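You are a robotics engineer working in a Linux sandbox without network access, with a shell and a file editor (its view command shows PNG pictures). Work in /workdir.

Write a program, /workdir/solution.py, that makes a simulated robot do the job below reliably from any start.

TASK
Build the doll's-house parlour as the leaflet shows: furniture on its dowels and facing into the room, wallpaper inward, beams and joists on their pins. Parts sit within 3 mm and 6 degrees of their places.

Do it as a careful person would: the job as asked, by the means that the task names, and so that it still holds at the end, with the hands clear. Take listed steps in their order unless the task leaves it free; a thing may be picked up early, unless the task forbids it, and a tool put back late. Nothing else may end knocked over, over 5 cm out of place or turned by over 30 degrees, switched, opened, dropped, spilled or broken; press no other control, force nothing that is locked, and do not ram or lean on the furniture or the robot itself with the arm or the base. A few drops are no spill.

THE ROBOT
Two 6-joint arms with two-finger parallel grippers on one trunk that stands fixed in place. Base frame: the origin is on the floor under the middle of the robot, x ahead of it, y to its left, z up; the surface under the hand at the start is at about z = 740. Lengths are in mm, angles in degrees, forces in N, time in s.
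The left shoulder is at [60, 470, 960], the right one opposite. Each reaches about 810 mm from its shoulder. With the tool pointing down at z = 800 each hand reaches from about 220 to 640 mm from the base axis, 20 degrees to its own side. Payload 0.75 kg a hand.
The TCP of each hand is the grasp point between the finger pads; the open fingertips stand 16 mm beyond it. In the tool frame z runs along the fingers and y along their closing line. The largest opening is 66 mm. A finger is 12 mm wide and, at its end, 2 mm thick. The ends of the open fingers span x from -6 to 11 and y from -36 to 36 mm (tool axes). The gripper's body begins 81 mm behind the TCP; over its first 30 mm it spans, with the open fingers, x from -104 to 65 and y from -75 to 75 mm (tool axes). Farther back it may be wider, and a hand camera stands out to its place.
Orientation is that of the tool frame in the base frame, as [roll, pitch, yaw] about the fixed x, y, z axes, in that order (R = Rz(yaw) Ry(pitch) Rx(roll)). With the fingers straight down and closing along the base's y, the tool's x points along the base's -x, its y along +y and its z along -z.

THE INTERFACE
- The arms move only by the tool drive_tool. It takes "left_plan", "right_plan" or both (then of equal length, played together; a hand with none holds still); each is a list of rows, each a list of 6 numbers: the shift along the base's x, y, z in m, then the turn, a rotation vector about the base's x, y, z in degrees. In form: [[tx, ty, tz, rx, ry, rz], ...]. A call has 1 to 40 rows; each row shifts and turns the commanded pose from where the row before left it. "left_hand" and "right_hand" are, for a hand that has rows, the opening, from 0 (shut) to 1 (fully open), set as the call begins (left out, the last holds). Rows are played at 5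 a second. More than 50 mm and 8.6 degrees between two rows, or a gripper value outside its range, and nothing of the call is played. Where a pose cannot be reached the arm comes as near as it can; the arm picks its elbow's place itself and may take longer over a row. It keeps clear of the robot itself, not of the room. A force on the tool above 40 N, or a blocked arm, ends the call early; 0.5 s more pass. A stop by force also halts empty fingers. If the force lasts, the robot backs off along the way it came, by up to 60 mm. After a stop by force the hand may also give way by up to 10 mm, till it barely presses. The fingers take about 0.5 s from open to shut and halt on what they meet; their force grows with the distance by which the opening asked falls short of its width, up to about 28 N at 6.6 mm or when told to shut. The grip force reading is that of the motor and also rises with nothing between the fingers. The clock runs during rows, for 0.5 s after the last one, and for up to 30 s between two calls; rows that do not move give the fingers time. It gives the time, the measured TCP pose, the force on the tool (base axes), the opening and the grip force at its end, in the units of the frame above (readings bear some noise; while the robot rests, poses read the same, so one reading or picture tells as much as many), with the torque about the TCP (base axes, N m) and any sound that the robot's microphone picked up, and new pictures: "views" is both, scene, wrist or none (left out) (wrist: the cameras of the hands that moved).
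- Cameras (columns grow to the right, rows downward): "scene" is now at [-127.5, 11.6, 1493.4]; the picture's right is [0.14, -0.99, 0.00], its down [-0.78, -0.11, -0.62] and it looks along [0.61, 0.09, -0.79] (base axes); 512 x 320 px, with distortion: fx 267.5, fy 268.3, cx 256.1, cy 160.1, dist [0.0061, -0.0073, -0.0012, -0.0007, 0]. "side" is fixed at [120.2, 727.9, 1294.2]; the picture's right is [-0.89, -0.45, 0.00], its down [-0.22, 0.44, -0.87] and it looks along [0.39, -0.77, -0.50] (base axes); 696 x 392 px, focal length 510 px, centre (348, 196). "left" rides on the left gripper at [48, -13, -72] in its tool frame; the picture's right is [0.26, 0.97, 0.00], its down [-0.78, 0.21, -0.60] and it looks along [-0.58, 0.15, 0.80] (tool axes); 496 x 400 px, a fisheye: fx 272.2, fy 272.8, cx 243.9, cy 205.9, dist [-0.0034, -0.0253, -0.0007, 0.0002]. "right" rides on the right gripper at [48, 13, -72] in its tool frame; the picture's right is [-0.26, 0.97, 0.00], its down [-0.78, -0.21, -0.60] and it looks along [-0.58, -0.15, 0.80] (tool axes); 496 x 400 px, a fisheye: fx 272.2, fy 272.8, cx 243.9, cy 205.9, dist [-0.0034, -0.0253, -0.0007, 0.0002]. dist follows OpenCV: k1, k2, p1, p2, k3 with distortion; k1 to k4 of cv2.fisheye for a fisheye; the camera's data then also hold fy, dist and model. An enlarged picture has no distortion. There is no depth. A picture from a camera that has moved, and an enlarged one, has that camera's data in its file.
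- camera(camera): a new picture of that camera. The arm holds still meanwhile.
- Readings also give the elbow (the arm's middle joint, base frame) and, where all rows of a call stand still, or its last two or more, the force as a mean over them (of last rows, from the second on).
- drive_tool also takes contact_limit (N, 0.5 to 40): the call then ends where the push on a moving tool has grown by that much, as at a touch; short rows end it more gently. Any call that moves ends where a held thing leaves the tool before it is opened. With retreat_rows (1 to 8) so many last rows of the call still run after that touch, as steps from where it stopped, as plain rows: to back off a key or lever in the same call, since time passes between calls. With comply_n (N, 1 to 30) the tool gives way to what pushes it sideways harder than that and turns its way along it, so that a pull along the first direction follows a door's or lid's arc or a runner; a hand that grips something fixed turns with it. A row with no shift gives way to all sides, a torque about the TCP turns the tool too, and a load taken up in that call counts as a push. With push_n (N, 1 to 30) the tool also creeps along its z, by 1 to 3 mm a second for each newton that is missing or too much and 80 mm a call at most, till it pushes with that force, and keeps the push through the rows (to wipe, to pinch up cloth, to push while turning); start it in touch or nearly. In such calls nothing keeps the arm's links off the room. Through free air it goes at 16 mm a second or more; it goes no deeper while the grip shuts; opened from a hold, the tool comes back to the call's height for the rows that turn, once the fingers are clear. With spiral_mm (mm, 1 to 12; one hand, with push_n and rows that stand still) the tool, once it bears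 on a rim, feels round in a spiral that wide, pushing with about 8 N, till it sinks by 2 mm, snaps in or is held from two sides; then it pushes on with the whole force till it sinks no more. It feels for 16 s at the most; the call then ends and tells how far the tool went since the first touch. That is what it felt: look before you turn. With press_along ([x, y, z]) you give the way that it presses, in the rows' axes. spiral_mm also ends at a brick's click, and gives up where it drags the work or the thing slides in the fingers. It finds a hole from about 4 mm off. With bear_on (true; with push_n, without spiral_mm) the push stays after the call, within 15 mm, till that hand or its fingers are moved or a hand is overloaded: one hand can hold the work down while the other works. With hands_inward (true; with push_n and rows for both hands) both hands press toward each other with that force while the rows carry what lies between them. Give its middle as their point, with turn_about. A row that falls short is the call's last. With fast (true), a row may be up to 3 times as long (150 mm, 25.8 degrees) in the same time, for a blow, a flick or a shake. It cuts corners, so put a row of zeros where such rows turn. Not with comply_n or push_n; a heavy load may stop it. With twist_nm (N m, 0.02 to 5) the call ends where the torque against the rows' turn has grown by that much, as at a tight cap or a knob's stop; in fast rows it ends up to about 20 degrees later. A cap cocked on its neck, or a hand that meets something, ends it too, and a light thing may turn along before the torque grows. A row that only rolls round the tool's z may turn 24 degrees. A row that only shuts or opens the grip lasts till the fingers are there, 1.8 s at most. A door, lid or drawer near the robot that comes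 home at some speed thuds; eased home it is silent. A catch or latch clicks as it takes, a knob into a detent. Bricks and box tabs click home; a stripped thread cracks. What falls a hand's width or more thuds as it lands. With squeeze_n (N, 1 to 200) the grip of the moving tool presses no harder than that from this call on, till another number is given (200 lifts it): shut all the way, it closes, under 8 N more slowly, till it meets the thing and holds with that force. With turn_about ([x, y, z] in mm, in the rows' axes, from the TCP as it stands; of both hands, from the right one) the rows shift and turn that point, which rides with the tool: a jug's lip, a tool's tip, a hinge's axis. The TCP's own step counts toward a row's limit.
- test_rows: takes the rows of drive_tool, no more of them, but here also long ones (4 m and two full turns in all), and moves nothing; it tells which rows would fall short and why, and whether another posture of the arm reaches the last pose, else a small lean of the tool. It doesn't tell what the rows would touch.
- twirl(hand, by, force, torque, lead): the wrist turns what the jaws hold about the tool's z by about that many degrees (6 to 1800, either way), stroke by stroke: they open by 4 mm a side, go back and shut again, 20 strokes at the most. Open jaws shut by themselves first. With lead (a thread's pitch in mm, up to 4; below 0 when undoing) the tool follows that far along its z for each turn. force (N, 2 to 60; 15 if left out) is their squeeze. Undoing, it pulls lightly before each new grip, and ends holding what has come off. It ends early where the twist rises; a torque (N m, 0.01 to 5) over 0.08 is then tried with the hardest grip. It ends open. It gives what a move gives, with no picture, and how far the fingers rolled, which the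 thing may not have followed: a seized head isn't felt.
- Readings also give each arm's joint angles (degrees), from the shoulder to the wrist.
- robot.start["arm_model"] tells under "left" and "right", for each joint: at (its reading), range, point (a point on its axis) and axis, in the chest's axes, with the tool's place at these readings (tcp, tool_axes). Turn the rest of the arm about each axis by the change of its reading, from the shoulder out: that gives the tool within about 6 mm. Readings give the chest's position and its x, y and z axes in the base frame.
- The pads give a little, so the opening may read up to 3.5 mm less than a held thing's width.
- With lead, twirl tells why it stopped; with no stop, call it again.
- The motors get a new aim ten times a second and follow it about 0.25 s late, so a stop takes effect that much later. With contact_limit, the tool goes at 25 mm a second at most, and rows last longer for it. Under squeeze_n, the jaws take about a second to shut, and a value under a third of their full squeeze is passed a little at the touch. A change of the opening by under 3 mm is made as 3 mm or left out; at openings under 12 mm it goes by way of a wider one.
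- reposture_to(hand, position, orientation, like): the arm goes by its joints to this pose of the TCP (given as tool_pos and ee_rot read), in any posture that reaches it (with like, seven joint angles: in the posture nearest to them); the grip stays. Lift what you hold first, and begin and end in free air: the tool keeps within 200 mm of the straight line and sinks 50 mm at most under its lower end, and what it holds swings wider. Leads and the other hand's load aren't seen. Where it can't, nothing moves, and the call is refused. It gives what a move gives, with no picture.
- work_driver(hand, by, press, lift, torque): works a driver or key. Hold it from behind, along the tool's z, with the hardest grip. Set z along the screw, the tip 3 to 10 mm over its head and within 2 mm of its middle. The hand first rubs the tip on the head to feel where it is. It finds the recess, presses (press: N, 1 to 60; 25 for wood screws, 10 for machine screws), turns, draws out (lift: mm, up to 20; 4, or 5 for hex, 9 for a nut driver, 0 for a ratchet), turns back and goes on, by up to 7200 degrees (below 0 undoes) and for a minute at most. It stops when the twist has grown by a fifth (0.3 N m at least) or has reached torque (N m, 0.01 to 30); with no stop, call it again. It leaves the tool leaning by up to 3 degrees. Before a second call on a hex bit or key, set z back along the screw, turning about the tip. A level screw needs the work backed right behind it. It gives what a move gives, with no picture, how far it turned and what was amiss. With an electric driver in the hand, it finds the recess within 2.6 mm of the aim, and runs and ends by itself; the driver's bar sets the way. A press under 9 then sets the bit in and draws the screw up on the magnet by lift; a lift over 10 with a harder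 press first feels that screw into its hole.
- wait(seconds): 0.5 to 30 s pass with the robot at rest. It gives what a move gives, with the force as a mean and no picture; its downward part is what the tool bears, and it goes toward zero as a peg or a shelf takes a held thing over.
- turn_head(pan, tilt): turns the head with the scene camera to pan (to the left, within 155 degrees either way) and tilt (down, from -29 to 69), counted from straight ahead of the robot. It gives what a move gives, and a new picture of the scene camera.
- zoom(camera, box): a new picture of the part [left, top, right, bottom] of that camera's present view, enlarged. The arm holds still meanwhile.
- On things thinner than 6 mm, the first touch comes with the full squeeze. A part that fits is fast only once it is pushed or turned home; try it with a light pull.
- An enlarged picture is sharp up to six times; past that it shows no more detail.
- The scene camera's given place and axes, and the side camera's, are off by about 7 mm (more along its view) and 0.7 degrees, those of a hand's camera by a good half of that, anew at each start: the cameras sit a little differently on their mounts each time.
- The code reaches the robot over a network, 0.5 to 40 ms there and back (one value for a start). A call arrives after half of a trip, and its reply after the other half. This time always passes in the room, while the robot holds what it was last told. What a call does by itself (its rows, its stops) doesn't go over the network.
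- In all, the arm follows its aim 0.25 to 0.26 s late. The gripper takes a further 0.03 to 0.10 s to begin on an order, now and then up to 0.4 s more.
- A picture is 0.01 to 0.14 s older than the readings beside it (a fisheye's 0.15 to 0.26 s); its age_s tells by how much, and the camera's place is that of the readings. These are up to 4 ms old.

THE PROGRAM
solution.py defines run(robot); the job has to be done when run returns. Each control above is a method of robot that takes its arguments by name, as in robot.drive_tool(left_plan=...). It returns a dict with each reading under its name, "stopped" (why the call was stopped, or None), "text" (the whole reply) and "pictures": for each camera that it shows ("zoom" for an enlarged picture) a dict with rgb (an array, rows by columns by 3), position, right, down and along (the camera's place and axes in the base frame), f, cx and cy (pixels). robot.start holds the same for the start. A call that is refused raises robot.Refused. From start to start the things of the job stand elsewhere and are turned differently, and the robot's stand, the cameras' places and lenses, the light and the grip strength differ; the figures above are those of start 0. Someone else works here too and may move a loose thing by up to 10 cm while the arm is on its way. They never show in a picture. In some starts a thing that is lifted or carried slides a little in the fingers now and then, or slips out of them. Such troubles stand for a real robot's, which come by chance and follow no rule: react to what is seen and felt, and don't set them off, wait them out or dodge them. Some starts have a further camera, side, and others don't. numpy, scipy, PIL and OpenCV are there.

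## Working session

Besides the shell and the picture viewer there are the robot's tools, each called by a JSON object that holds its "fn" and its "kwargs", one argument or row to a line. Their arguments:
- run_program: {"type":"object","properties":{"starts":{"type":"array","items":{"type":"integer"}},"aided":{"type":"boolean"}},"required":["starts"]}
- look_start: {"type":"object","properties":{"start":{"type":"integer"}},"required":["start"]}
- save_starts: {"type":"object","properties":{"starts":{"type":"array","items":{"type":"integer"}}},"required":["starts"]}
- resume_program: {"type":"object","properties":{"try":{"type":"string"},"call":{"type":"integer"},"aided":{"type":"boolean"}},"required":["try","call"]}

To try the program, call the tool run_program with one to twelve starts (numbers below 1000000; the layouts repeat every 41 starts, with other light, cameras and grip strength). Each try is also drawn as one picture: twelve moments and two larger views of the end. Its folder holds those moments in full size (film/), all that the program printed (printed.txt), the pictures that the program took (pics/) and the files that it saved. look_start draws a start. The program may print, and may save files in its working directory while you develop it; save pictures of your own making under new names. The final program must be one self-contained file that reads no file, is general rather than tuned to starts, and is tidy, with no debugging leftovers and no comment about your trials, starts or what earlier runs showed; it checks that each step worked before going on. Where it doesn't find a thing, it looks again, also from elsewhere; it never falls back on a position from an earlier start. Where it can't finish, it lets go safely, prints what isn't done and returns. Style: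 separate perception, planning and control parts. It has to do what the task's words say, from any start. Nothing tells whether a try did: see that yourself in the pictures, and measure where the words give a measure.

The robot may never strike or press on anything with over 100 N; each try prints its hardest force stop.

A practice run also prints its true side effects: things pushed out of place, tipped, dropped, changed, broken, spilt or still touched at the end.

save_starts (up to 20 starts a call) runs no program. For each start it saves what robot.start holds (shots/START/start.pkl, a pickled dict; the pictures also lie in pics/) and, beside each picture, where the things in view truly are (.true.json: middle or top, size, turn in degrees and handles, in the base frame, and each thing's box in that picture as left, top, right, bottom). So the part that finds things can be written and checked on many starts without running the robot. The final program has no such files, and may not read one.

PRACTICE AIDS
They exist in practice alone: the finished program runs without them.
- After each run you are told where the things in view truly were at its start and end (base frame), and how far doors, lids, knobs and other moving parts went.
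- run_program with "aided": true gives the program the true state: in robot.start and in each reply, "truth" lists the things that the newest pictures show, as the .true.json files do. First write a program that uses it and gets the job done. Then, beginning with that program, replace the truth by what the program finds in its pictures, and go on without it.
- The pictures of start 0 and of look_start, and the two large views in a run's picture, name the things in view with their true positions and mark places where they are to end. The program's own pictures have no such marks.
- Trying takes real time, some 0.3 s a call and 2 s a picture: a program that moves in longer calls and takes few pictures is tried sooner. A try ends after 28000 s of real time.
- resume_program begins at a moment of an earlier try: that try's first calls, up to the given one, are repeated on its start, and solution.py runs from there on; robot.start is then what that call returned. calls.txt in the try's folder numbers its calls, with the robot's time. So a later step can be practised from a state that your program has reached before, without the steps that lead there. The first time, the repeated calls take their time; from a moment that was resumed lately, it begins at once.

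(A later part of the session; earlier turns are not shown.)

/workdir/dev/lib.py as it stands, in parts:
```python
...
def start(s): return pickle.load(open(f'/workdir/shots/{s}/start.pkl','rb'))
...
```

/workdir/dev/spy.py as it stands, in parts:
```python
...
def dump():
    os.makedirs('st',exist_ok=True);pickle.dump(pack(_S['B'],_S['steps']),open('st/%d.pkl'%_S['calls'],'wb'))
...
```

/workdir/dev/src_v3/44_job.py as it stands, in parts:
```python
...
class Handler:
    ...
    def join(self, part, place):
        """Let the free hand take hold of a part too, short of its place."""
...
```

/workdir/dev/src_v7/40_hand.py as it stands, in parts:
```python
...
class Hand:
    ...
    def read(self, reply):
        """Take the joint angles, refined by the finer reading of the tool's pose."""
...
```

```bash
cd /workdir && cp -r src dev/src_v8 && for f in src/*.py; do awk -v f=$f 'length>120 {print f":"NR": "$0}' $f; done
```

```text
src/10_models.py:80: FIXTURES = [Body("mat", mat_shape()), Body("floor", floor_shape()), Body("wall rack", wall_rack_shape()), POST_RACK, RAILS]
src/10_models.py:85:                   box(both(26), (-4.9, 8.94), (38.2, 48.2), WHITE), box(both(16), (6.4, 8.93), (8.2, 38.2), (36, 36, 32))]
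src/10_models.py:109:     return Shape([lathe(0, 0, [(13.65, 0), (13.65, 7.9)], WALNUT, sides=24), lathe(0, 0, [(5.6, 7.9), (5.6, 26)], WALNUT),
src/10_models.py:114:     corners = [box((2.8 * a, 8.75 * a), (2.8 * b, 8.75 * b), (0, POST_HEIGHT + 0.01), WALNUT) for a in (-1, 1) for b in (-1, 1)]
src/10_models.py:115:     return Shape(corners + [box(both(4.85), both(4.85), (0, POST_HEIGHT), (68, 48, 31), 0.3), peg(0, 0, POST_HEIGHT, 3, 11, 1),
src/10_models.py:122:     return Shape([box(both(half), both(2), (0, WALL_HEIGHT), PALE), box(xs, (2, 2.02), (-0.01, WALL_HEIGHT + 0.01), BRICK),
src/10_models.py:123:                   box(xs, (-2.02, -2), (32.9, WALL_HEIGHT + 0.01), paper), box(xs, (-2.02, -2), (-0.01, 32.9), (205, 215, 190)),
src/20_vision.py:26:         slack = repivot(self.doubt, self.pose[:3, 3], pivot) + spread_of(0.08 + 0.1 * np.linalg.norm(line) / self.focal[0], 0.12)
src/20_vision.py:121:     return np.exp(-0.5 * ((excess / 0.45) ** 2 + (hue[..., 0] / 0.085) ** 2 + ((hue[..., 1] - hue[..., 0]) / 0.11) ** 2))
src/20_vision.py:148:         visible = (own & (np.abs(nearest - distance) < 3 * slack))[1:3].any(0) & (nearest[1:3].min(0) > distance - 3 * slack)
src/20_vision.py:203:         i, j = np.nonzero((slope > left) & (slope >= right) & (np.abs(self.offsets) <= reach) & self.view.inside(grid, 1))
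src/20_vision.py:213:         jump, expected, colours, own = sides[1] - sides[0], self.step[points], self.colours[:, points], self.own[:, points]
src/20_vision.py:217:         agreement = np.tanh(jump[:, 0] / 0.15) * np.tanh(expected[:, 0] / 0.4) + np.tanh((jump * expected)[:, 1:].sum(1) / 0.02)
src/25_search.py:15:         margins = -(planes[:, :3] @ (shape.centre + height * plane[:3]) + planes[:, 3])[slant > 0.01] / slant[slant > 0.01]
src/25_search.py:90:         self.searched = image((hits.body >= 0) & (hits.trust > 0) & on_free_bench(self.at_height(grid.reshape(-1, 2), BENCH_TOP)))
src/25_search.py:92:         slopes = np.stack([cv2.Sobel(tones * np.float32((1, 1.5, 1)), -1, *order) for order in ((1, 0), (0, 1))], -1) / 8
src/25_search.py:95:         self.edges = np.float32((power / total) ** 3 * total / (total + 0.035 ** 2) * (1 - 0.4 * self.known_edges[..., None]))
src/25_search.py:127:         inner = np.stack(np.meshgrid(*[np.arange(a, b, pitch * scale) for a, b in zip(corners.min(0), corners.max(0))]), -1).reshape(-1, 2)
src/25_search.py:129:         inner, distance, colours, normals = (values[hits.body == 0] for values in (inner, hits.distance, hits.colour, hits.normal))
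src/25_search.py:144:             alike[:, level] = np.maximum(alike[:, level], 0.8 * likeness(tones[:, level], np.float32(tone(colours[level] + glare))))
src/25_search.py:154:         """For many poses of a wall near some point: the share of it that shows where nothing known does, less what doesn't show."""
src/25_search.py:158:             alike = [np.max([likeness(tones, tone(colour * shade)) for shade in (1, 0.6, 0.33)], 0) for colour in palette]
src/25_search.py:175:             middle = self.at_height(self.view.project(spot), level + (R @ shape.middle)[2] - (shape.points @ R[2]).min())
src/25_search.py:176:             tried.append(self.test(shape, pose(middle - R @ shape.middle, R), 0.75 * shape.radius, max(shape.radius / 18, 2)))
src/25_search.py:186:                           (motion(np.r_[0, 0, 0, angle * Z], apply(rest, shape.middle)) @ rest for angle in np.array([-1, 0, 1]) * 170 / shape.radius)]
src/25_search.py:194:     spots = np.array([(x, 0, z) for x in body.shape.high[0] * np.linspace(-0.92, 0.92, 12) for z in np.linspace(5, WALL_HEIGHT - 5, 10)])
src/25_search.py:204:     """The few likeliest (score, pose) of a wall near a point. It may lean on anything, so all turns are tried and bred."""
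src/25_search.py:214:         rise = np.maximum((lowest[cell] - points[..., 2]).max(1), 0) + np.minimum((highest[cell] + 8 - points[..., 2]).max(1), 0)
src/25_search.py:219:     poses, scores = rest_and_score(Rotation.random(5000, random_state=0).as_matrix(), near + random.normal(size=(5000, 3)) * (25, 25, 0))
src/25_search.py:223:         turns = Rotation.from_rotvec(changes[..., 3:].reshape(-1, 3), degrees=True).as_matrix() @ np.repeat(poses[:, :3, :3], 14, 0)
src/25_search.py:224:         poses, scores = rest_and_score(turns, ((poses @ np.r_[middle, 1])[:, None, :3] + changes[..., :3]).reshape(-1, 3))
src/26_eyes.py:25:         fit = align(lambda: [Outline(v, f, (), 3) for v, f in zip(views, fingers)], move, given[:3, 3], spread_of(4, 0.4), 6)
src/26_eyes.py:113:         gram = (J.T * outline.trust * np.clip(np.nan_to_num(np.abs(outline.step).max(1), nan=0.2) / 0.5, 0, 1) ** 2) @ J / 2
src/26_eyes.py:128:             return sum(np.sqrt(np.diag(repivot(doubt, part.middle, foot))[:3] @ (1, 1, 0.4)) for foot in feet) + 0.03 * cost
src/27_finder.py:11:          + [[(kind, upright(x, -275, 7.8, -90))] for kind, x in (("joist", -37), ("joist", 6), ("beam", 54), ("beam", 102))])
src/27_finder.py:71:             evidence, poses = [Evidence(view, self.world.besides(part)) for view in views], [part.pose] + flipped(part.shape, part.pose)
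src/27_finder.py:77:         """Measure a fallen wall in views from several sides, as one hardly shows how far off it lies. Returns whether it shows."""
src/27_finder.py:80:         self.locate(wall, views, FALLEN, [(at, FALLEN) for _, at in wall_guesses(wall.name, evidences, wall.middle, ground)])
src/27_finder.py:97:         racks, rails = (self.eyes.from_head(brick(*span)) for span in (((-165, 100), (175, 370), (0, 120)), ((-50, 120), (-390, -160), (0, 20))))
src/27_finder.py:106:                     tried[kind] += [evidence.test(SHAPES[kind], at @ upright(along, 0, 0, yaw), 8, 1.5) for along, yaw in ways]
src/27_finder.py:117:         spots = [(*spot, evidence) for evidence in (Evidence(view, ground) for view in views) for spot in evidence.spots(shape, 4)]
src/27_finder.py:120:             if len(tried) < 5 and best[0] < self.SURE and strength > 0.12 and all(np.linalg.norm(spot - s) > 0.45 * shape.radius for s in tried):
src/27_finder.py:143:                 if fit and fit.size > 18 and (fit.backing < -3 or fit.backing > 4 and part.place and not part.place.suits(at, 1.5))]
src/30_paths.py:8:                 (np.array([brick((40, 340), (425, 660), (BENCH_TOP, 50)), brick((140, 340), (-640, -460), (BENCH_TOP, 35)),
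src/30_paths.py:92:         """Short ways from a posture into freer air: up, back along the fingers, toward the shoulder, or some of each."""
src/30_paths.py:95:         for rise, back, pull in ((50, 0, 0), (110, 0, 0), (170, 0, 0), (40, 50, 0), (110, 60, 0), (0, 60, 0), (0, 40, 110)):
src/30_paths.py:131:         pairs = sorted(itertools.product(outs, ins), key=lambda p: p[0][2] + p[1][2] - 1.6 * (p[0][1][-1] + p[1][1][-1]))[:14]
src/31_grasps.py:109:     "beam": by_faces((0, 108.8), both(9), (0, BEAM_HEIGHT), (1, 2)) + by_pin(36, 2.35, (BEAM_HEIGHT, BEAM_HEIGHT + 8.8)),
src/31_grasps.py:143:                  np.linspace(*span + (3, -3), int(np.clip(np.ptp(span) / 7, 1, 8)) * 2 - 1) for k, span in enumerate(pinch.spans)]
src/31_grasps.py:152:             free[free] = self.own.clearance(fingers, poses[free] @ pose(np.array(nudge) * (0.6 if tiny else 1)), 1) > 0.2
src/31_grasps.py:172:                 found += [(grasp, motion(np.r_[0, 0, 0, slant * edge], spot - 2 * up) @ shifted(grasp, (SCOOP_GAPE / 2 - 5) * up),
src/33_plans.py:36:     """A cost for tool poses at which a hand's camera looks away from the floor, the more if the hand hides a foot from the head."""
src/33_plans.py:137:         stations = [(tools @ pose(-back * Z), 0) for back in (4, 14, STAND_OFF)] + [(pose(up * Z) @ tools, 0) for up in (30, 90)]
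src/33_plans.py:140:         return [(cost[k], Hold(hand, scoops.poses[k], 4, scoops.weakness[k], scoops.approaches[k])) for k in varied(tools, cost, 6, 20)]
src/33_plans.py:181:         cost += strain(hand.side, space.joints(M @ grasps.poses), space.bend) + grasps.cost + self._wariness(hand, grasps.poses)
src/33_plans.py:183:         return Hold(hand, grasps.poses[best], grasps.width[best], grasps.cost[best]) if np.isfinite(cost[best]) else None
src/33_plans.py:188:         clear = self.obstacles([part]).clearance(part.shape.blocks, np.array([shifted(part.pose, r * Z) for r in rises]), 3)
src/33_plans.py:201:                 clear[chosen] = np.minimum(clear[chosen], obstacles.clearance(pieces, grasps[chosen] @ pose(-back * Z), 14))
src/33_plans.py:209:             return [(cost[k], Hold(hand, grasps.poses[k], grasps.width[k], grasps.cost[k])) for k in varied(grasps.poses, cost, count)]
src/33_plans.py:219:         lasts = {hand: varied(grasps.poses, ends[hand], 400 if part.holder else 90, 4 if part.holder else 7) for hand in hands}
src/33_plans.py:224:             total[chosen] = cost + 3.5 + rest[chosen] + self._fitting(chain[-1], taker, grasps.poses[chosen], grasps.width[chosen])
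src/33_plans.py:253:             cost += strain(hold.hand.side, q, space.bend) + ((q[:, 3] / 150) ** 2 + (q[:, 5] / 190) ** 2 + ((q[:, 4] - 60) / 70) ** 2) / 2
src/33_plans.py:270:         obstacles = Obstacles([(thing.shape.blocks, thing.pose) for thing in self.world.besides(part, FIXTURES[0], self.world.bench)])
src/33_plans.py:274:             at = np.array([pose(spot - (R @ shape.middle) * (1, 1, 0) - (shape.points @ R[2]).min() * Z, R) for spot in spots])
src/33_plans.py:275:             free = (obstacles.clearance(shape.blocks, at, 20) > 18) & ((at[:, 0, :3] @ shape.points.T).min(1) + at[:, 0, 3] > MAT_X[0] + 6)
src/33_plans.py:289:         poses = np.array([pose((x, y, 0) - (R @ part.shape.middle) * (1, 1, 0) - (part.shape.points @ R[2]).min() * Z, R)
src/33_plans.py:292:         cost = strain(space.side, q, space.bend) + np.linalg.norm(q - part.holder.q, axis=1) / 50 + crowding(space.clearance(q), 10)
src/33_plans.py:300:             rated = self._rate(hand, obstacles, np.tile(widths, len(poses)), stations((poses[:, None] @ tools).reshape(-1, 4, 4)))
src/33_plans.py:307:                 onward = np.minimum(onward, legs(hand, grasps.poses[k], grasps.width[k], ends[hand][k] + 0.6 * grasps.cost[k], taking).min(1))
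src/33_plans.py:315:                 total = legs(hand, tools, widths, cost, lambda at: leaving(at, 0, HOVER + 3)) + onward[:, None] + 5 + 4 * (poses[:, 2, 2, None] < 0.9)
src/33_plans.py:317:                 options.append(Plan(total.min(), Place(part.name, poses[spot], 0), [Hold(hand, tools[best], widths[best], grasps.cost[k[best]])]))
src/33_plans.py:343:             poses += [pose(focus - distance * R[:, 2] - R @ gaze.T @ camera, R @ gaze.T) for distance in (155, 200, 260)]
src/40_hand.py:99:         return [row for q in commands + np.outer(depths, self._pressing(postures[-1])) for row in self._rows_to(forward(self.side, q))]
src/42_moves.py:29:         rows = np.r_[0, np.cumsum(np.maximum(space.strides(way) / pace_for(clear[1:]), np.abs(np.diff(way, axis=0)).max(1) / 9))]
src/42_moves.py:31:         return space.tools(np.array([np.interp(marks, rows, joint) for joint in way.T]).T), np.interp(marks, rows, clear)
src/42_moves.py:34:         """Take a hand to a pose. The other hand makes way if it has to; if that is no help, plans shun the pose it was for.
src/42_moves.py:46:         roomy = np.flatnonzero((clear > 17) & (np.linalg.norm(way[:, :3, 3] - tool[:3, 3], axis=1) > (45 if check else 0)))
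src/42_moves.py:48:             view = self.eyes.from_hand(hand, hand.follow(self._readings(hand, way[:roomy[-1] + 1]), opening=opening, look=True))
src/42_moves.py:75:         return hand.follow(self._readings(hand, way + way[-1:] * len(depths)), press=np.pad(depths, (len(way), 0)), **options)
src/44_job.py:53:                                           [(at, self._in_fingers(part, at, 3.5)) for at in rivals], slides is self.SLIDES[-1])
src/44_job.py:74:         reply = mover.travel(hand, part.pose @ grasp @ pose(-STAND_OFF * Z), hold.gape, look=True, purpose=part.pose @ grasp,
src/44_job.py:87:             self.finder.locate(part, [self.eyes.from_hand(hand, mover.glide(hand, part.pose @ grasp @ pose(-back * Z), look=True))], doubt * share)
src/44_job.py:139:             reply = self.mover.travel(part.holder, hover @ part.hold.grasp, look=True, purpose=landing.seat @ part.hold.grasp)
src/44_job.py:150:         reply = self.mover.glide(hand, shifted(tool, Z) @ pose(-14 * Z), shifted(tool, 4 * Z) @ pose(-36 * Z), look=True)
src/44_job.py:260:             vantages = [] if world.load(hand) else self.planner.vantages(hand, part.middle, [world.tool(world.other(hand))])
src/45_slide.py:45:             if any(np.linalg.norm(gap(hand.read_tool, forward(hand.side, aim))[:3]) > 60 for hand, aim in zip(hands, aims)):
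src/46_build.py:134:                 onward = self.planner.plan(parts[part is parts[0]], twins[0]) if len(parts) == 2 == len(twins) + 1 else plan
```

```bash
cd /workdir && cat > dev/wrap.py <<'EOF'
import ast, io, sys, tokenize, glob
LIMIT = 120
def wrap_once(text, skip):
    lines = text.split("\n")
    toks = list(tokenize.generate_tokens(io.StringIO(text).readline))
    stack, cands = [], {}
    prev = None
    for t in toks:
        if t.type in (tokenize.NL, tokenize.NEWLINE, tokenize.INDENT, tokenize.DEDENT):
            continue
        if stack and prev is not None and prev.end[0] == t.start[0] and t.start[1] > prev.end[1]:
            pen = None
            if t.string == "for": pen = 0
            elif t.string in ("if", "else", "and", "or"): pen = 1
            elif prev.string == "," and t.string not in (")", "]"): pen = 1.5
            elif t.string in ("+", "-", "&", "|") : pen = 3
            elif t.string in ("*", "@", "/", "<", ">"): pen = 7
            elif t.string == "in": pen = 12
            if pen is not None:
                cands.setdefault(t.start[0], []).append((t.start[1], len(stack), stack[-1], pen))
        if t.string in "([{" and t.type == tokenize.OP: stack.append(t.end)
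        elif t.string in ")]}" and t.type == tokenize.OP: stack.pop()
        prev = t
    for n, line in enumerate(lines, 1):
        if len(line) > LIMIT and line not in skip:
            best = None
            for col, depth, opener, pen in cands.get(n, []):
                a, b = line[:col].rstrip(), " " * opener[1] + line[col:]
                if len(a) <= LIMIT and len(b) <= LIMIT:
                    score = depth * 8 + pen * 2 + abs(len(a) - 95) / 15 + max(0, 14 - len(line[col:])) / 2 + opener[1] / 12
                    if best is None or score < best[0]: best = (score, a, b, opener[1], depth)
            if best is None or best[3] > 62 or best[4] > 1 and best[0] > 27:
                skip.add(line); continue
            lines[n - 1:n] = [best[1], best[2]]
            return "\n".join(lines)
    return None
for f in sorted(glob.glob("src/*.py")):
    text = old = open(f).read()
    skip = set()
    while True:
        new = wrap_once(text, skip)
        if new is None: break
        text = new
    assert ast.dump(ast.parse(text)) == ast.dump(ast.parse(old))
    open(f, "w").write(text)
EOF
python3 dev/wrap.py; diff -r dev/src_v8 src | grep '^>' ; echo; for f in src/*.py; do awk -v f=$f 'length>120 {print f":"NR": "$0}' $f; done
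```

```text
> FIXTURES = [Body("mat", mat_shape()), Body("floor", floor_shape()), Body("wall rack", wall_rack_shape()),
>             POST_RACK, RAILS]
>                   box(both(26), (-4.9, 8.94), (38.2, 48.2), WHITE),
>                   box(both(16), (6.4, 8.93), (8.2, 38.2), (36, 36, 32))]
>     return Shape([lathe(0, 0, [(13.65, 0), (13.65, 7.9)], WALNUT, sides=24),
>                   lathe(0, 0, [(5.6, 7.9), (5.6, 26)], WALNUT),
>     corners = [box((2.8 * a, 8.75 * a), (2.8 * b, 8.75 * b), (0, POST_HEIGHT + 0.01), WALNUT)
>                for a in (-1, 1) for b in (-1, 1)]
>     return Shape(corners
>                  + [box(both(4.85), both(4.85), (0, POST_HEIGHT), (68, 48, 31), 0.3), peg(0, 0, POST_HEIGHT, 3, 11, 1),
>     return Shape([box(both(half), both(2), (0, WALL_HEIGHT), PALE),
>                   box(xs, (2, 2.02), (-0.01, WALL_HEIGHT + 0.01), BRICK),
>                   box(xs, (-2.02, -2), (32.9, WALL_HEIGHT + 0.01), paper),
>                   box(xs, (-2.02, -2), (-0.01, 32.9), (205, 215, 190)),
>         slack = repivot(self.doubt, self.pose[:3, 3],
>                         pivot) + spread_of(0.08 + 0.1 * np.linalg.norm(line) / self.focal[0], 0.12)
>     return np.exp(-0.5 * ((excess / 0.45) ** 2 + (hue[..., 0] / 0.085) ** 2
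>                           + ((hue[..., 1] - hue[..., 0]) / 0.11) ** 2))
>         i, j = np.nonzero((slope > left) & (slope >= right) & (np.abs(self.offsets) <= reach)
>                           & self.view.inside(grid, 1))
>         agreement = np.tanh(jump[:, 0]
>                             / 0.15) * np.tanh(expected[:, 0] / 0.4) + np.tanh((jump * expected)[:, 1:].sum(1) / 0.02)
>         margins = -(planes[:, :3] @ (shape.centre + height * plane[:3])
>                     + planes[:, 3])[slant > 0.01] / slant[slant > 0.01]
>         self.searched = image((hits.body >= 0) & (hits.trust > 0)
>                               & on_free_bench(self.at_height(grid.reshape(-1, 2), BENCH_TOP)))
>         slopes = np.stack([cv2.Sobel(tones * np.float32((1, 1.5, 1)), -1, *order) for order in ((1, 0), (0, 1))],
>                           -1) / 8
>         self.edges = np.float32((power / total) ** 3 * total / (total + 0.035 ** 2)
>                                 * (1 - 0.4 * self.known_edges[..., None]))
>         inner = np.stack(np.meshgrid(*[np.arange(a, b, pitch * scale) for a, b in zip(corners.min(0), corners.max(0))]),
>                          -1).reshape(-1, 2)
>         inner, distance, colours, normals = (values[hits.body == 0]
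>                                              for values in (inner, hits.distance, hits.colour, hits.normal))
>             alike[:, level] = np.maximum(alike[:, level],
>                                          0.8 * likeness(tones[:, level], np.float32(tone(colours[level] + glare))))
>             alike = [np.max([likeness(tones, tone(colour * shade)) for shade in (1, 0.6, 0.33)], 0)
>                      for colour in palette]
>             middle = self.at_height(self.view.project(spot),
>                                     level + (R @ shape.middle)[2] - (shape.points @ R[2]).min())
>             tried.append(self.test(shape, pose(middle - R @ shape.middle, R), 0.75 * shape.radius,
>                                    max(shape.radius / 18, 2)))
>                           (motion(np.r_[0, 0, 0, angle * Z], apply(rest, shape.middle)) @ rest
>                            for angle in np.array([-1, 0, 1]) * 170 / shape.radius)]
>     spots = np.array([(x, 0, z) for x in body.shape.high[0] * np.linspace(-0.92, 0.92, 12)
>                       for z in np.linspace(5, WALL_HEIGHT - 5, 10)])
>         rise = np.maximum((lowest[cell] - points[..., 2]).max(1),
>                           0) + np.minimum((highest[cell] + 8 - points[..., 2]).max(1), 0)
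>     poses, scores = rest_and_score(Rotation.random(5000, random_state=0).as_matrix(),
>                                    near + random.normal(size=(5000, 3)) * (25, 25, 0))
>         turns = Rotation.from_rotvec(changes[..., 3:].reshape(-1, 3),
>                                      degrees=True).as_matrix() @ np.repeat(poses[:, :3, :3], 14, 0)
>         poses, scores = rest_and_score(turns,
>                                        ((poses @ np.r_[middle, 1])[:, None, :3] + changes[..., :3]).reshape(-1, 3))
>         fit = align(lambda: [Outline(v, f, (), 3) for v, f in zip(views, fingers)], move,
>                     given[:3, 3], spread_of(4, 0.4), 6)
>         gram = (J.T * outline.trust * np.clip(np.nan_to_num(np.abs(outline.step).max(1), nan=0.2) / 0.5,
>                                               0, 1) ** 2) @ J / 2
>             return sum(np.sqrt(np.diag(repivot(doubt, part.middle, foot))[:3] @ (1, 1, 0.4))
>                        for foot in feet) + 0.03 * cost
>          + [[(kind, upright(x, -275, 7.8, -90))]
>             for kind, x in (("joist", -37), ("joist", 6), ("beam", 54), ("beam", 102))])
>             evidence, poses = [Evidence(view, self.world.besides(part))
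>                                for view in views], [part.pose] + flipped(part.shape, part.pose)
>         self.locate(wall, views, FALLEN,
>                     [(at, FALLEN) for _, at in wall_guesses(wall.name, evidences, wall.middle, ground)])
>         racks, rails = (self.eyes.from_head(brick(*span))
>                         for span in (((-165, 100), (175, 370), (0, 120)), ((-50, 120), (-390, -160), (0, 20))))
>                     tried[kind] += [evidence.test(SHAPES[kind], at @ upright(along, 0, 0, yaw), 8, 1.5)
>                                     for along, yaw in ways]
>         spots = [(*spot, evidence) for evidence in (Evidence(view, ground) for view in views)
>                  for spot in evidence.spots(shape, 4)]
>                 if fit and fit.size > 18
>                 and (fit.backing < -3 or fit.backing > 4 and part.place and not part.place.suits(at, 1.5))]
>         for rise, back, pull in ((50, 0, 0), (110, 0, 0), (170, 0, 0), (40, 50, 0), (110, 60, 0),
>                                  (0, 60, 0), (0, 40, 110)):
>         pairs = sorted(itertools.product(outs, ins),
>                        key=lambda p: p[0][2] + p[1][2] - 1.6 * (p[0][1][-1] + p[1][1][-1]))[:14]
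>     "beam": by_faces((0, 108.8), both(9), (0, BEAM_HEIGHT), (1, 2))
>            + by_pin(36, 2.35, (BEAM_HEIGHT, BEAM_HEIGHT + 8.8)),
>                  np.linspace(*span + (3, -3), int(np.clip(np.ptp(span) / 7, 1, 8)) * 2 - 1)
>                  for k, span in enumerate(pinch.spans)]
>             free[free] = self.own.clearance(fingers,
>                                             poses[free] @ pose(np.array(nudge) * (0.6 if tiny else 1)), 1) > 0.2
>         stations = [(tools @ pose(-back * Z), 0)
>                     for back in (4, 14, STAND_OFF)] + [(pose(up * Z) @ tools, 0) for up in (30, 90)]
>         return [(cost[k], Hold(hand, scoops.poses[k], 4, scoops.weakness[k], scoops.approaches[k]))
>                 for k in varied(tools, cost, 6, 20)]
>         cost += strain(hand.side, space.joints(M @ grasps.poses),
>                        space.bend) + grasps.cost + self._wariness(hand, grasps.poses)
>         return Hold(hand, grasps.poses[best], grasps.width[best],
>                     grasps.cost[best]) if np.isfinite(cost[best]) else None
>         clear = self.obstacles([part]).clearance(part.shape.blocks,
>                                                  np.array([shifted(part.pose, r * Z) for r in rises]), 3)
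>                 clear[chosen] = np.minimum(clear[chosen],
>                                            obstacles.clearance(pieces, grasps[chosen] @ pose(-back * Z), 14))
>             return [(cost[k], Hold(hand, grasps.poses[k], grasps.width[k], grasps.cost[k]))
>                     for k in varied(grasps.poses, cost, count)]
>         lasts = {hand: varied(grasps.poses, ends[hand], 400 if part.holder else 90, 4 if part.holder else 7)
>                  for hand in hands}
>             cost += strain(hold.hand.side, q,
>                            space.bend) + ((q[:, 3] / 150) ** 2 + (q[:, 5] / 190) ** 2 + ((q[:, 4] - 60) / 70) ** 2) / 2
>         obstacles = Obstacles([(thing.shape.blocks, thing.pose)
>                                for thing in self.world.besides(part, FIXTURES[0], self.world.bench)])
>             at = np.array([pose(spot - (R @ shape.middle) * (1, 1, 0) - (shape.points @ R[2]).min() * Z, R)
>                            for spot in spots])
>         cost = strain(space.side, q,
>                       space.bend) + np.linalg.norm(q - part.holder.q, axis=1) / 50 + crowding(space.clearance(q), 10)
>             rated = self._rate(hand, obstacles, np.tile(widths, len(poses)),
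>                                stations((poses[:, None] @ tools).reshape(-1, 4, 4)))
>                 onward = np.minimum(onward, legs(hand, grasps.poses[k], grasps.width[k],
>                                                  ends[hand][k] + 0.6 * grasps.cost[k], taking).min(1))
>                 options.append(Plan(total.min(), Place(part.name, poses[spot], 0),
>                                     [Hold(hand, tools[best], widths[best], grasps.cost[k[best]])]))
>             poses += [pose(focus - distance * R[:, 2] - R @ gaze.T @ camera, R @ gaze.T)
>                       for distance in (155, 200, 260)]
>         return [row for q in commands + np.outer(depths, self._pressing(postures[-1]))
>                 for row in self._rows_to(forward(self.side, q))]
>         roomy = np.flatnonzero((clear > 17)
>                                & (np.linalg.norm(way[:, :3, 3] - tool[:3, 3], axis=1) > (45 if check else 0)))
>             view = self.eyes.from_hand(hand, hand.follow(self._readings(hand, way[:roomy[-1] + 1]),
>                                                          opening=opening, look=True))
>         return hand.follow(self._readings(hand, way + way[-1:] * len(depths)),
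>                            press=np.pad(depths, (len(way), 0)), **options)
>                                           [(at, self._in_fingers(part, at, 3.5)) for at in rivals],
>                                           slides is self.SLIDES[-1])
>         reply = mover.travel(hand, part.pose @ grasp @ pose(-STAND_OFF * Z), hold.gape, look=True,
>                              purpose=part.pose @ grasp,
>             reply = self.mover.travel(part.holder, hover @ part.hold.grasp, look=True,
>                                       purpose=landing.seat @ part.hold.grasp)
>         reply = self.mover.glide(hand, shifted(tool, Z) @ pose(-14 * Z),
>                                  shifted(tool, 4 * Z) @ pose(-36 * Z), look=True)
>             if any(np.linalg.norm(gap(hand.read_tool, forward(hand.side, aim))[:3]) > 60
>                    for hand, aim in zip(hands, aims)):
>                 onward = self.planner.plan(parts[part is parts[0]],
>                                            twins[0]) if len(parts) == 2 == len(twins) + 1 else plan

src/20_vision.py:150:         visible = (own & (np.abs(nearest - distance) < 3 * slack))[1:3].any(0) & (nearest[1:3].min(0) > distance - 3 * slack)
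src/20_vision.py:216:         jump, expected, colours, own = sides[1] - sides[0], self.step[points], self.colours[:, points], self.own[:, points]
src/25_search.py:161:         """For many poses of a wall near some point: the share of it that shows where nothing known does, less what doesn't show."""
src/25_search.py:216:     """The few likeliest (score, pose) of a wall near a point. It may lean on anything, so all turns are tried and bred."""
src/27_finder.py:79:         """Measure a fallen wall in views from several sides, as one hardly shows how far off it lies. Returns whether it shows."""
src/27_finder.py:126:             if len(tried) < 5 and best[0] < self.SURE and strength > 0.12 and all(np.linalg.norm(spot - s) > 0.45 * shape.radius for s in tried):
src/30_paths.py:8:                 (np.array([brick((40, 340), (425, 660), (BENCH_TOP, 50)), brick((140, 340), (-640, -460), (BENCH_TOP, 35)),
src/30_paths.py:92:         """Short ways from a posture into freer air: up, back along the fingers, toward the shoulder, or some of each."""
src/31_grasps.py:175:                 found += [(grasp, motion(np.r_[0, 0, 0, slant * edge], spot - 2 * up) @ shifted(grasp, (SCOOP_GAPE / 2 - 5) * up),
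src/33_plans.py:36:     """A cost for tool poses at which a hand's camera looks away from the floor, the more if the hand hides a foot from the head."""
src/33_plans.py:232:             total[chosen] = cost + 3.5 + rest[chosen] + self._fitting(chain[-1], taker, grasps.poses[chosen], grasps.width[chosen])
src/33_plans.py:286:             free = (obstacles.clearance(shape.blocks, at, 20) > 18) & ((at[:, 0, :3] @ shape.points.T).min(1) + at[:, 0, 3] > MAT_X[0] + 6)
src/33_plans.py:300:         poses = np.array([pose((x, y, 0) - (R @ part.shape.middle) * (1, 1, 0) - (part.shape.points @ R[2]).min() * Z, R)
src/33_plans.py:329:                 total = legs(hand, tools, widths, cost, lambda at: leaving(at, 0, HOVER + 3)) + onward[:, None] + 5 + 4 * (poses[:, 2, 2, None] < 0.9)
src/42_moves.py:29:         rows = np.r_[0, np.cumsum(np.maximum(space.strides(way) / pace_for(clear[1:]), np.abs(np.diff(way, axis=0)).max(1) / 9))]
src/42_moves.py:31:         return space.tools(np.array([np.interp(marks, rows, joint) for joint in way.T]).T), np.interp(marks, rows, clear)
src/42_moves.py:34:         """Take a hand to a pose. The other hand makes way if it has to; if that is no help, plans shun the pose it was for.
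src/44_job.py:89:             self.finder.locate(part, [self.eyes.from_hand(hand, mover.glide(hand, part.pose @ grasp @ pose(-back * Z), look=True))], doubt * share)
src/44_job.py:264:             vantages = [] if world.load(hand) else self.planner.vantages(hand, part.middle, [world.tool(world.other(hand))])
```

```bash
cd /workdir && wc -c solution.py && cat dev/ed.py && p(){ echo "--- $1"; sed -n "$2p" src/$1; }; p 10_models.py 113,122; p 20_vision.py 22,29; p 20_vision.py 146,152; p 20_vision.py 213,226; p 25_search.py 10,19; p 25_search.py 92,100; p 25_search.py 130,137; p 25_search.py 159,163; p 25_search.py 214,242; p 26_eyes.py 110,117; p 27_finder.py 68,84;  p 27_finder.py 118,131; p 30_paths.py 5,11; p 30_paths.py 90,98
```

```text
161922 solution.py
import re
def sub(f,a,b,n=1):
    f='/workdir/'+f;s=open(f).read(); assert a in s,(f,a); assert n==0 or s.count(a)==1,(f,a,s.count(a)); open(f,'w').write(s.replace(a,b))
def between(f,a,b,new):
    """replace from the start of a up to (not including) b"""
    f='/workdir/'+f;s=open(f).read();i=s.index(a);j=s.index(b,i+1) if b else len(s);open(f,'w').write(s[:i]+new+s[j:])
--- 10_models.py
                  lathe(0, 0, [(20.95, 26), (20.95, 33)], (108, 80, 56), sides=24)])


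def post_shape():
    corners = [box((2.8 * a, 8.75 * a), (2.8 * b, 8.75 * b), (0, POST_HEIGHT + 0.01), WALNUT)
               for a in (-1, 1) for b in (-1, 1)]
    return Shape(corners
                 + [box(both(4.85), both(4.85), (0, POST_HEIGHT), (68, 48, 31), 0.3), peg(0, 0, POST_HEIGHT, 3, 11, 1),
                            box(both(4.8), both(4.8), (-11, 0), WALNUT)])

--- 20_vision.py

    def slack(self, pivot):
        """Covariance, about pivot, of how far a model there may seem off in this view alone."""
        line = pivot - self.pose[:3, 3]
        slack = repivot(self.doubt, self.pose[:3, 3],
                        pivot) + spread_of(0.08 + 0.1 * np.linalg.norm(line) / self.focal[0], 0.12)
        slack[:3, :3] += np.outer(line, line) * 0.008 ** 2
        return slack
--- 20_vision.py
        distance = np.linalg.norm(points - eye, axis=1)
        nearest = hits.distance.reshape(4, -1)
        slack = 1 + 4 * distance / view.focal[0]
        own = hits.body.reshape(4, -1) == owner[keep]
        visible = (own & (np.abs(nearest - distance) < 3 * slack))[1:3].any(0) & (nearest[1:3].min(0) > distance - 3 * slack)
        visible &= own.all(0) | ~own[1:3].all(0)
        blocked = (hits.trust.reshape(4, -1) == 0).any(0)
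--- 20_vision.py

    def _odds(self, points, sides, slant):
        """The odds that steps in the picture are the edges of some points, given the tones on their two sides."""
        jump, expected, colours, own = sides[1] - sides[0], self.step[points], self.colours[:, points], self.own[:, points]
        power = ((jump * (1, 1.5, 1)) ** 2).sum(1)
        spread = (0.8, 0.1, 0.14) + 0.35 * np.abs(expected) + 0.06 * np.abs(expected[:, :1])
        misfit = np.nan_to_num((((jump - 0.85 * expected) / spread) ** 2).sum(1), nan=1.5)
        agreement = np.tanh(jump[:, 0]
                            / 0.15) * np.tanh(expected[:, 0] / 0.4) + np.tanh((jump * expected)[:, 1:].sum(1) / 0.02)
        alike = np.nan_to_num(resemblance(sides, colours), nan=0.4)
        spilt = np.nan_to_num(resemblance(sides, colours[::-1])) * ~(np.abs(expected).max(1) < 0.01)
        return np.exp(3.3 * power / (power + 0.012) + 1.2 * power / (power + 0.15) + 1.6 / (1 + slant ** 2)
                      + 1.7 * np.exp(-0.35 * misfit) + 0.55 * np.nan_to_num(agreement)
                      + 1.8 * np.where(own, alike, 1).min(0) + (~own * (1.25 * alike - 2.2 * spilt)).sum(0) - 8.1)
--- 25_search.py
    planes = np.unique(ConvexHull(shape.points).equations.round(5), axis=0)
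    step = min(np.degrees(9 / shape.radius), 15)
    for plane in sorted(planes, key=lambda p: p[2]):
        height = -plane[:3] @ shape.centre - plane[3]
        slant = np.linalg.norm(np.cross(planes[:, :3], plane[:3]), axis=1)
        margins = -(planes[:, :3] @ (shape.centre + height * plane[:3])
                    + planes[:, 3])[slant > 0.01] / slant[slant > 0.01]
        if margins.min() > 0.08 * height:
            down = Rotation.align_vectors([-Z], [plane[:3]])[0].as_matrix()
            for yaw in np.linspace(0, 360, 4 * int(90 / step + 1), endpoint=False):
--- 25_search.py
                              & on_free_bench(self.at_height(grid.reshape(-1, 2), BENCH_TOP)))
        self.known_edges = cv2.dilate(np.float32(np.abs(cv2.Laplacian(expected, -1)).max(2) > 0.1), np.ones((5, 5)))
        slopes = np.stack([cv2.Sobel(tones * np.float32((1, 1.5, 1)), -1, *order) for order in ((1, 0), (0, 1))],
                          -1) / 8
        power = ((slopes @ self.DIRECTIONS.T) ** 2).sum(2)
        total = (slopes ** 2).sum((2, 3))[..., None] + 1e-9
        self.edges = np.float32((power / total) ** 3 * total / (total + 0.035 ** 2)
                                * (1 - 0.4 * self.known_edges[..., None]))
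        self.widened, self.gains = {}, {}
--- 25_search.py
        outline = Outline(view, [body], (), max(pitch * scale, 2), 160)
        inner = np.stack(np.meshgrid(*[np.arange(a, b, pitch * scale) for a, b in zip(corners.min(0), corners.max(0))]),
                         -1).reshape(-1, 2)
        hits = Hits([body], view.pose[:3, 3], view.rays(inner))
        inner, distance, colours, normals = (values[hits.body == 0]
                                             for values in (inner, hits.distance, hits.colour, hits.normal))
        steps = np.arange(-(reach // step), reach // step + 1) * step * scale
        shifts = np.stack(np.meshgrid(steps, steps), -1).reshape(-1, 1, 2)
--- 25_search.py

    def cover(self, kind, poses, near):
        """For many poses of a wall near some point: the share of it that shows where nothing known does, less what doesn't show."""
        view, (spots, palette, colours) = self.view, FACES[kind]
        if kind not in self.gains:
--- 25_search.py

def wall_guesses(kind, evidences, near, ground):
    """The few likeliest (score, pose) of a wall near a point. It may lean on anything, so all turns are tried and bred."""
    random, spots, middle = np.random.default_rng(0), FACES[kind][0] * (1.06, 1, 1), SHAPES[kind].middle
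    steps, upward = np.arange(-240, 241, 4), evidences[0].view.pose[:3, 3] - near
    heights = np.nan_to_num(surface(ground, near[:2] + np.array(list(itertools.product(steps, steps)))), nan=BENCH_TOP)
    heights = np.float32(heights).reshape(len(steps), -1)
    lowest, highest = (sift(heights, np.ones((5, 5))) for sift in (cv2.erode, cv2.dilate))

    def rest_and_score(turns, places):
        points = (spots - middle) @ turns.transpose(0, 2, 1) + places[:, None]
        cell = tuple(np.clip(np.rint((points - near)[..., :2] / 4) + 60, 0, 120).astype(int).transpose(2, 0, 1))
        rise = np.maximum((lowest[cell] - points[..., 2]).max(1),
                          0) + np.minimum((highest[cell] + 8 - points[..., 2]).max(1), 0)
        poses = np.tile(np.eye(4), (len(turns), 1, 1))
        poses[:, :3, :3], poses[:, :3, 3] = turns, places + np.outer(rise, upward / max(upward[2], 50)) - turns @ middle
        return poses, sum(evidence.cover(kind, poses, near) for evidence in evidences)

    poses, scores = rest_and_score(Rotation.random(5000, random_state=0).as_matrix(),
                                   near + random.normal(size=(5000, 3)) * (25, 25, 0))
    for count, step in zip(np.geomspace(300, 16, 20).astype(int), np.geomspace(12, 1.2, 20)):
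        poses = poses[varied(poses @ pose(middle), -scores, count, 6)]
        changes = random.normal(size=(len(poses), 14, 6)) * step * (np.arange(14) > 0)[:, None]
        turns = Rotation.from_rotvec(changes[..., 3:].reshape(-1, 3),
                                     degrees=True).as_matrix() @ np.repeat(poses[:, :3, :3], 14, 0)
        poses, scores = rest_and_score(turns,
                                       ((poses @ np.r_[middle, 1])[:, None, :3] + changes[..., :3]).reshape(-1, 3))
        best = scores.reshape(-1, 14).argmax(1) + np.arange(0, len(scores), 14)
        poses, scores = poses[best], scores[best]
--- 26_eyes.py
    def _information(self, view, part):
        """What a view would tell of a part's pose, as an inverse covariance about its middle."""
        outline = self._outline(view, part)
        J = outline.jacobian(part.middle)
        gram = (J.T * outline.trust * np.clip(np.nan_to_num(np.abs(outline.step).max(1), nan=0.2) / 0.5,
                                              0, 1) ** 2) @ J / 2
        return np.linalg.inv(np.eye(6) + gram @ view.slack(part.middle)) @ gram

--- 27_finder.py
        if flips are asked for and one of them looks likelier.
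        """
        guesses = [(12, part.pose, doubt)] + [(0, *rival) for rival in rivals]
        if flips:
            evidence, poses = [Evidence(view, self.world.besides(part))
                               for view in views], [part.pose] + flipped(part.shape, part.pose)
            scores = [sum(e.test(part.shape, at, 3, 1.4)[0] for e in evidence) for at in poses]
            guesses += [(0, at, STANDING) for score, at in zip(scores, poses) if score > scores[0] + 0.15]
        return Sighting(self._fit_best(part, views, guesses))

    def survey(self, wall, views):
        """Measure a fallen wall in views from several sides, as one hardly shows how far off it lies. Returns whether it shows."""
        ground = self.world.besides(wall)
        evidences = [Evidence(view, ground) for view in views]
        self.locate(wall, views, FALLEN,
                    [(at, FALLEN) for _, at in wall_guesses(wall.name, evidences, wall.middle, ground)])
        turned = [wall.pose @ motion(np.r_[0, 0, 0, angle * Y], wall.shape.middle) for angle in (90, 180, 270)]
--- 27_finder.py
    def search(self, kind, views):
        """Look for one part in some views, and take it into the world if it is found."""
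        shape, ground = SHAPES[kind], self.world.besides()
        doubt, least = (FALLEN, 2 * self.LIKELY) if kind in WALLS else (STANDING, self.LIKELY)
        spots = [(*spot, evidence) for evidence in (Evidence(view, ground) for view in views)
                 for spot in evidence.spots(shape, 4)]
        tried, best = [], (0, None, None)
        for strength, spot, evidence in sorted(spots, key=lambda s: -s[0]):
            if len(tried) < 5 and best[0] < self.SURE and strength > 0.12 and all(np.linalg.norm(spot - s) > 0.45 * shape.radius for s in tried):
                tried.append(spot)
                guesses = likely_poses(kind, evidence, spot, ground)
                if guesses and guesses[0][0] > best[0]:
                    best = guesses[0][0], guesses, evidence
        score, guesses, evidence = best
--- 30_paths.py
# ======================================================================================

SURROUNDINGS = [(np.array([brick((0, 60), (-310, 345), (0, 330))], float), pose((155, 0, BENCH_TOP), turn(24 * Y))),
                (np.array([brick((40, 340), (425, 660), (BENCH_TOP, 50)), brick((140, 340), (-640, -460), (BENCH_TOP, 35)),
                           brick((-700, 600), (-760, -650), (-100, 900))], float), np.eye(4))]
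TRUNK = np.array([brick((-100, 180), both(600), (600, 842))]
                 + [brick((-100, 150), side * 470 + both(55), (600, 1015)) for side in (-1, 1)], float)
--- 30_paths.py

    def _ways_out(self, q):
        """Short ways from a posture into freer air: up, back along the fingers, toward the shoulder, or some of each."""
        tool, ways = self.tools(q), [q[None]]
        inward = unit((apply(inverse(self.kit), SHOULDER * (1, self.side, 1)) - tool[:3, 3]) * (1, 1, 0))
        for rise, back, pull in ((50, 0, 0), (110, 0, 0), (170, 0, 0), (40, 50, 0), (110, 60, 0),
                                 (0, 60, 0), (0, 40, 110)):
            for more in (0, 15, 40, 80):
                way = self.straight(tool, shifted(tool, rise * Z - back * tool[:3, 2] + (pull + more) * inward), 12)
```

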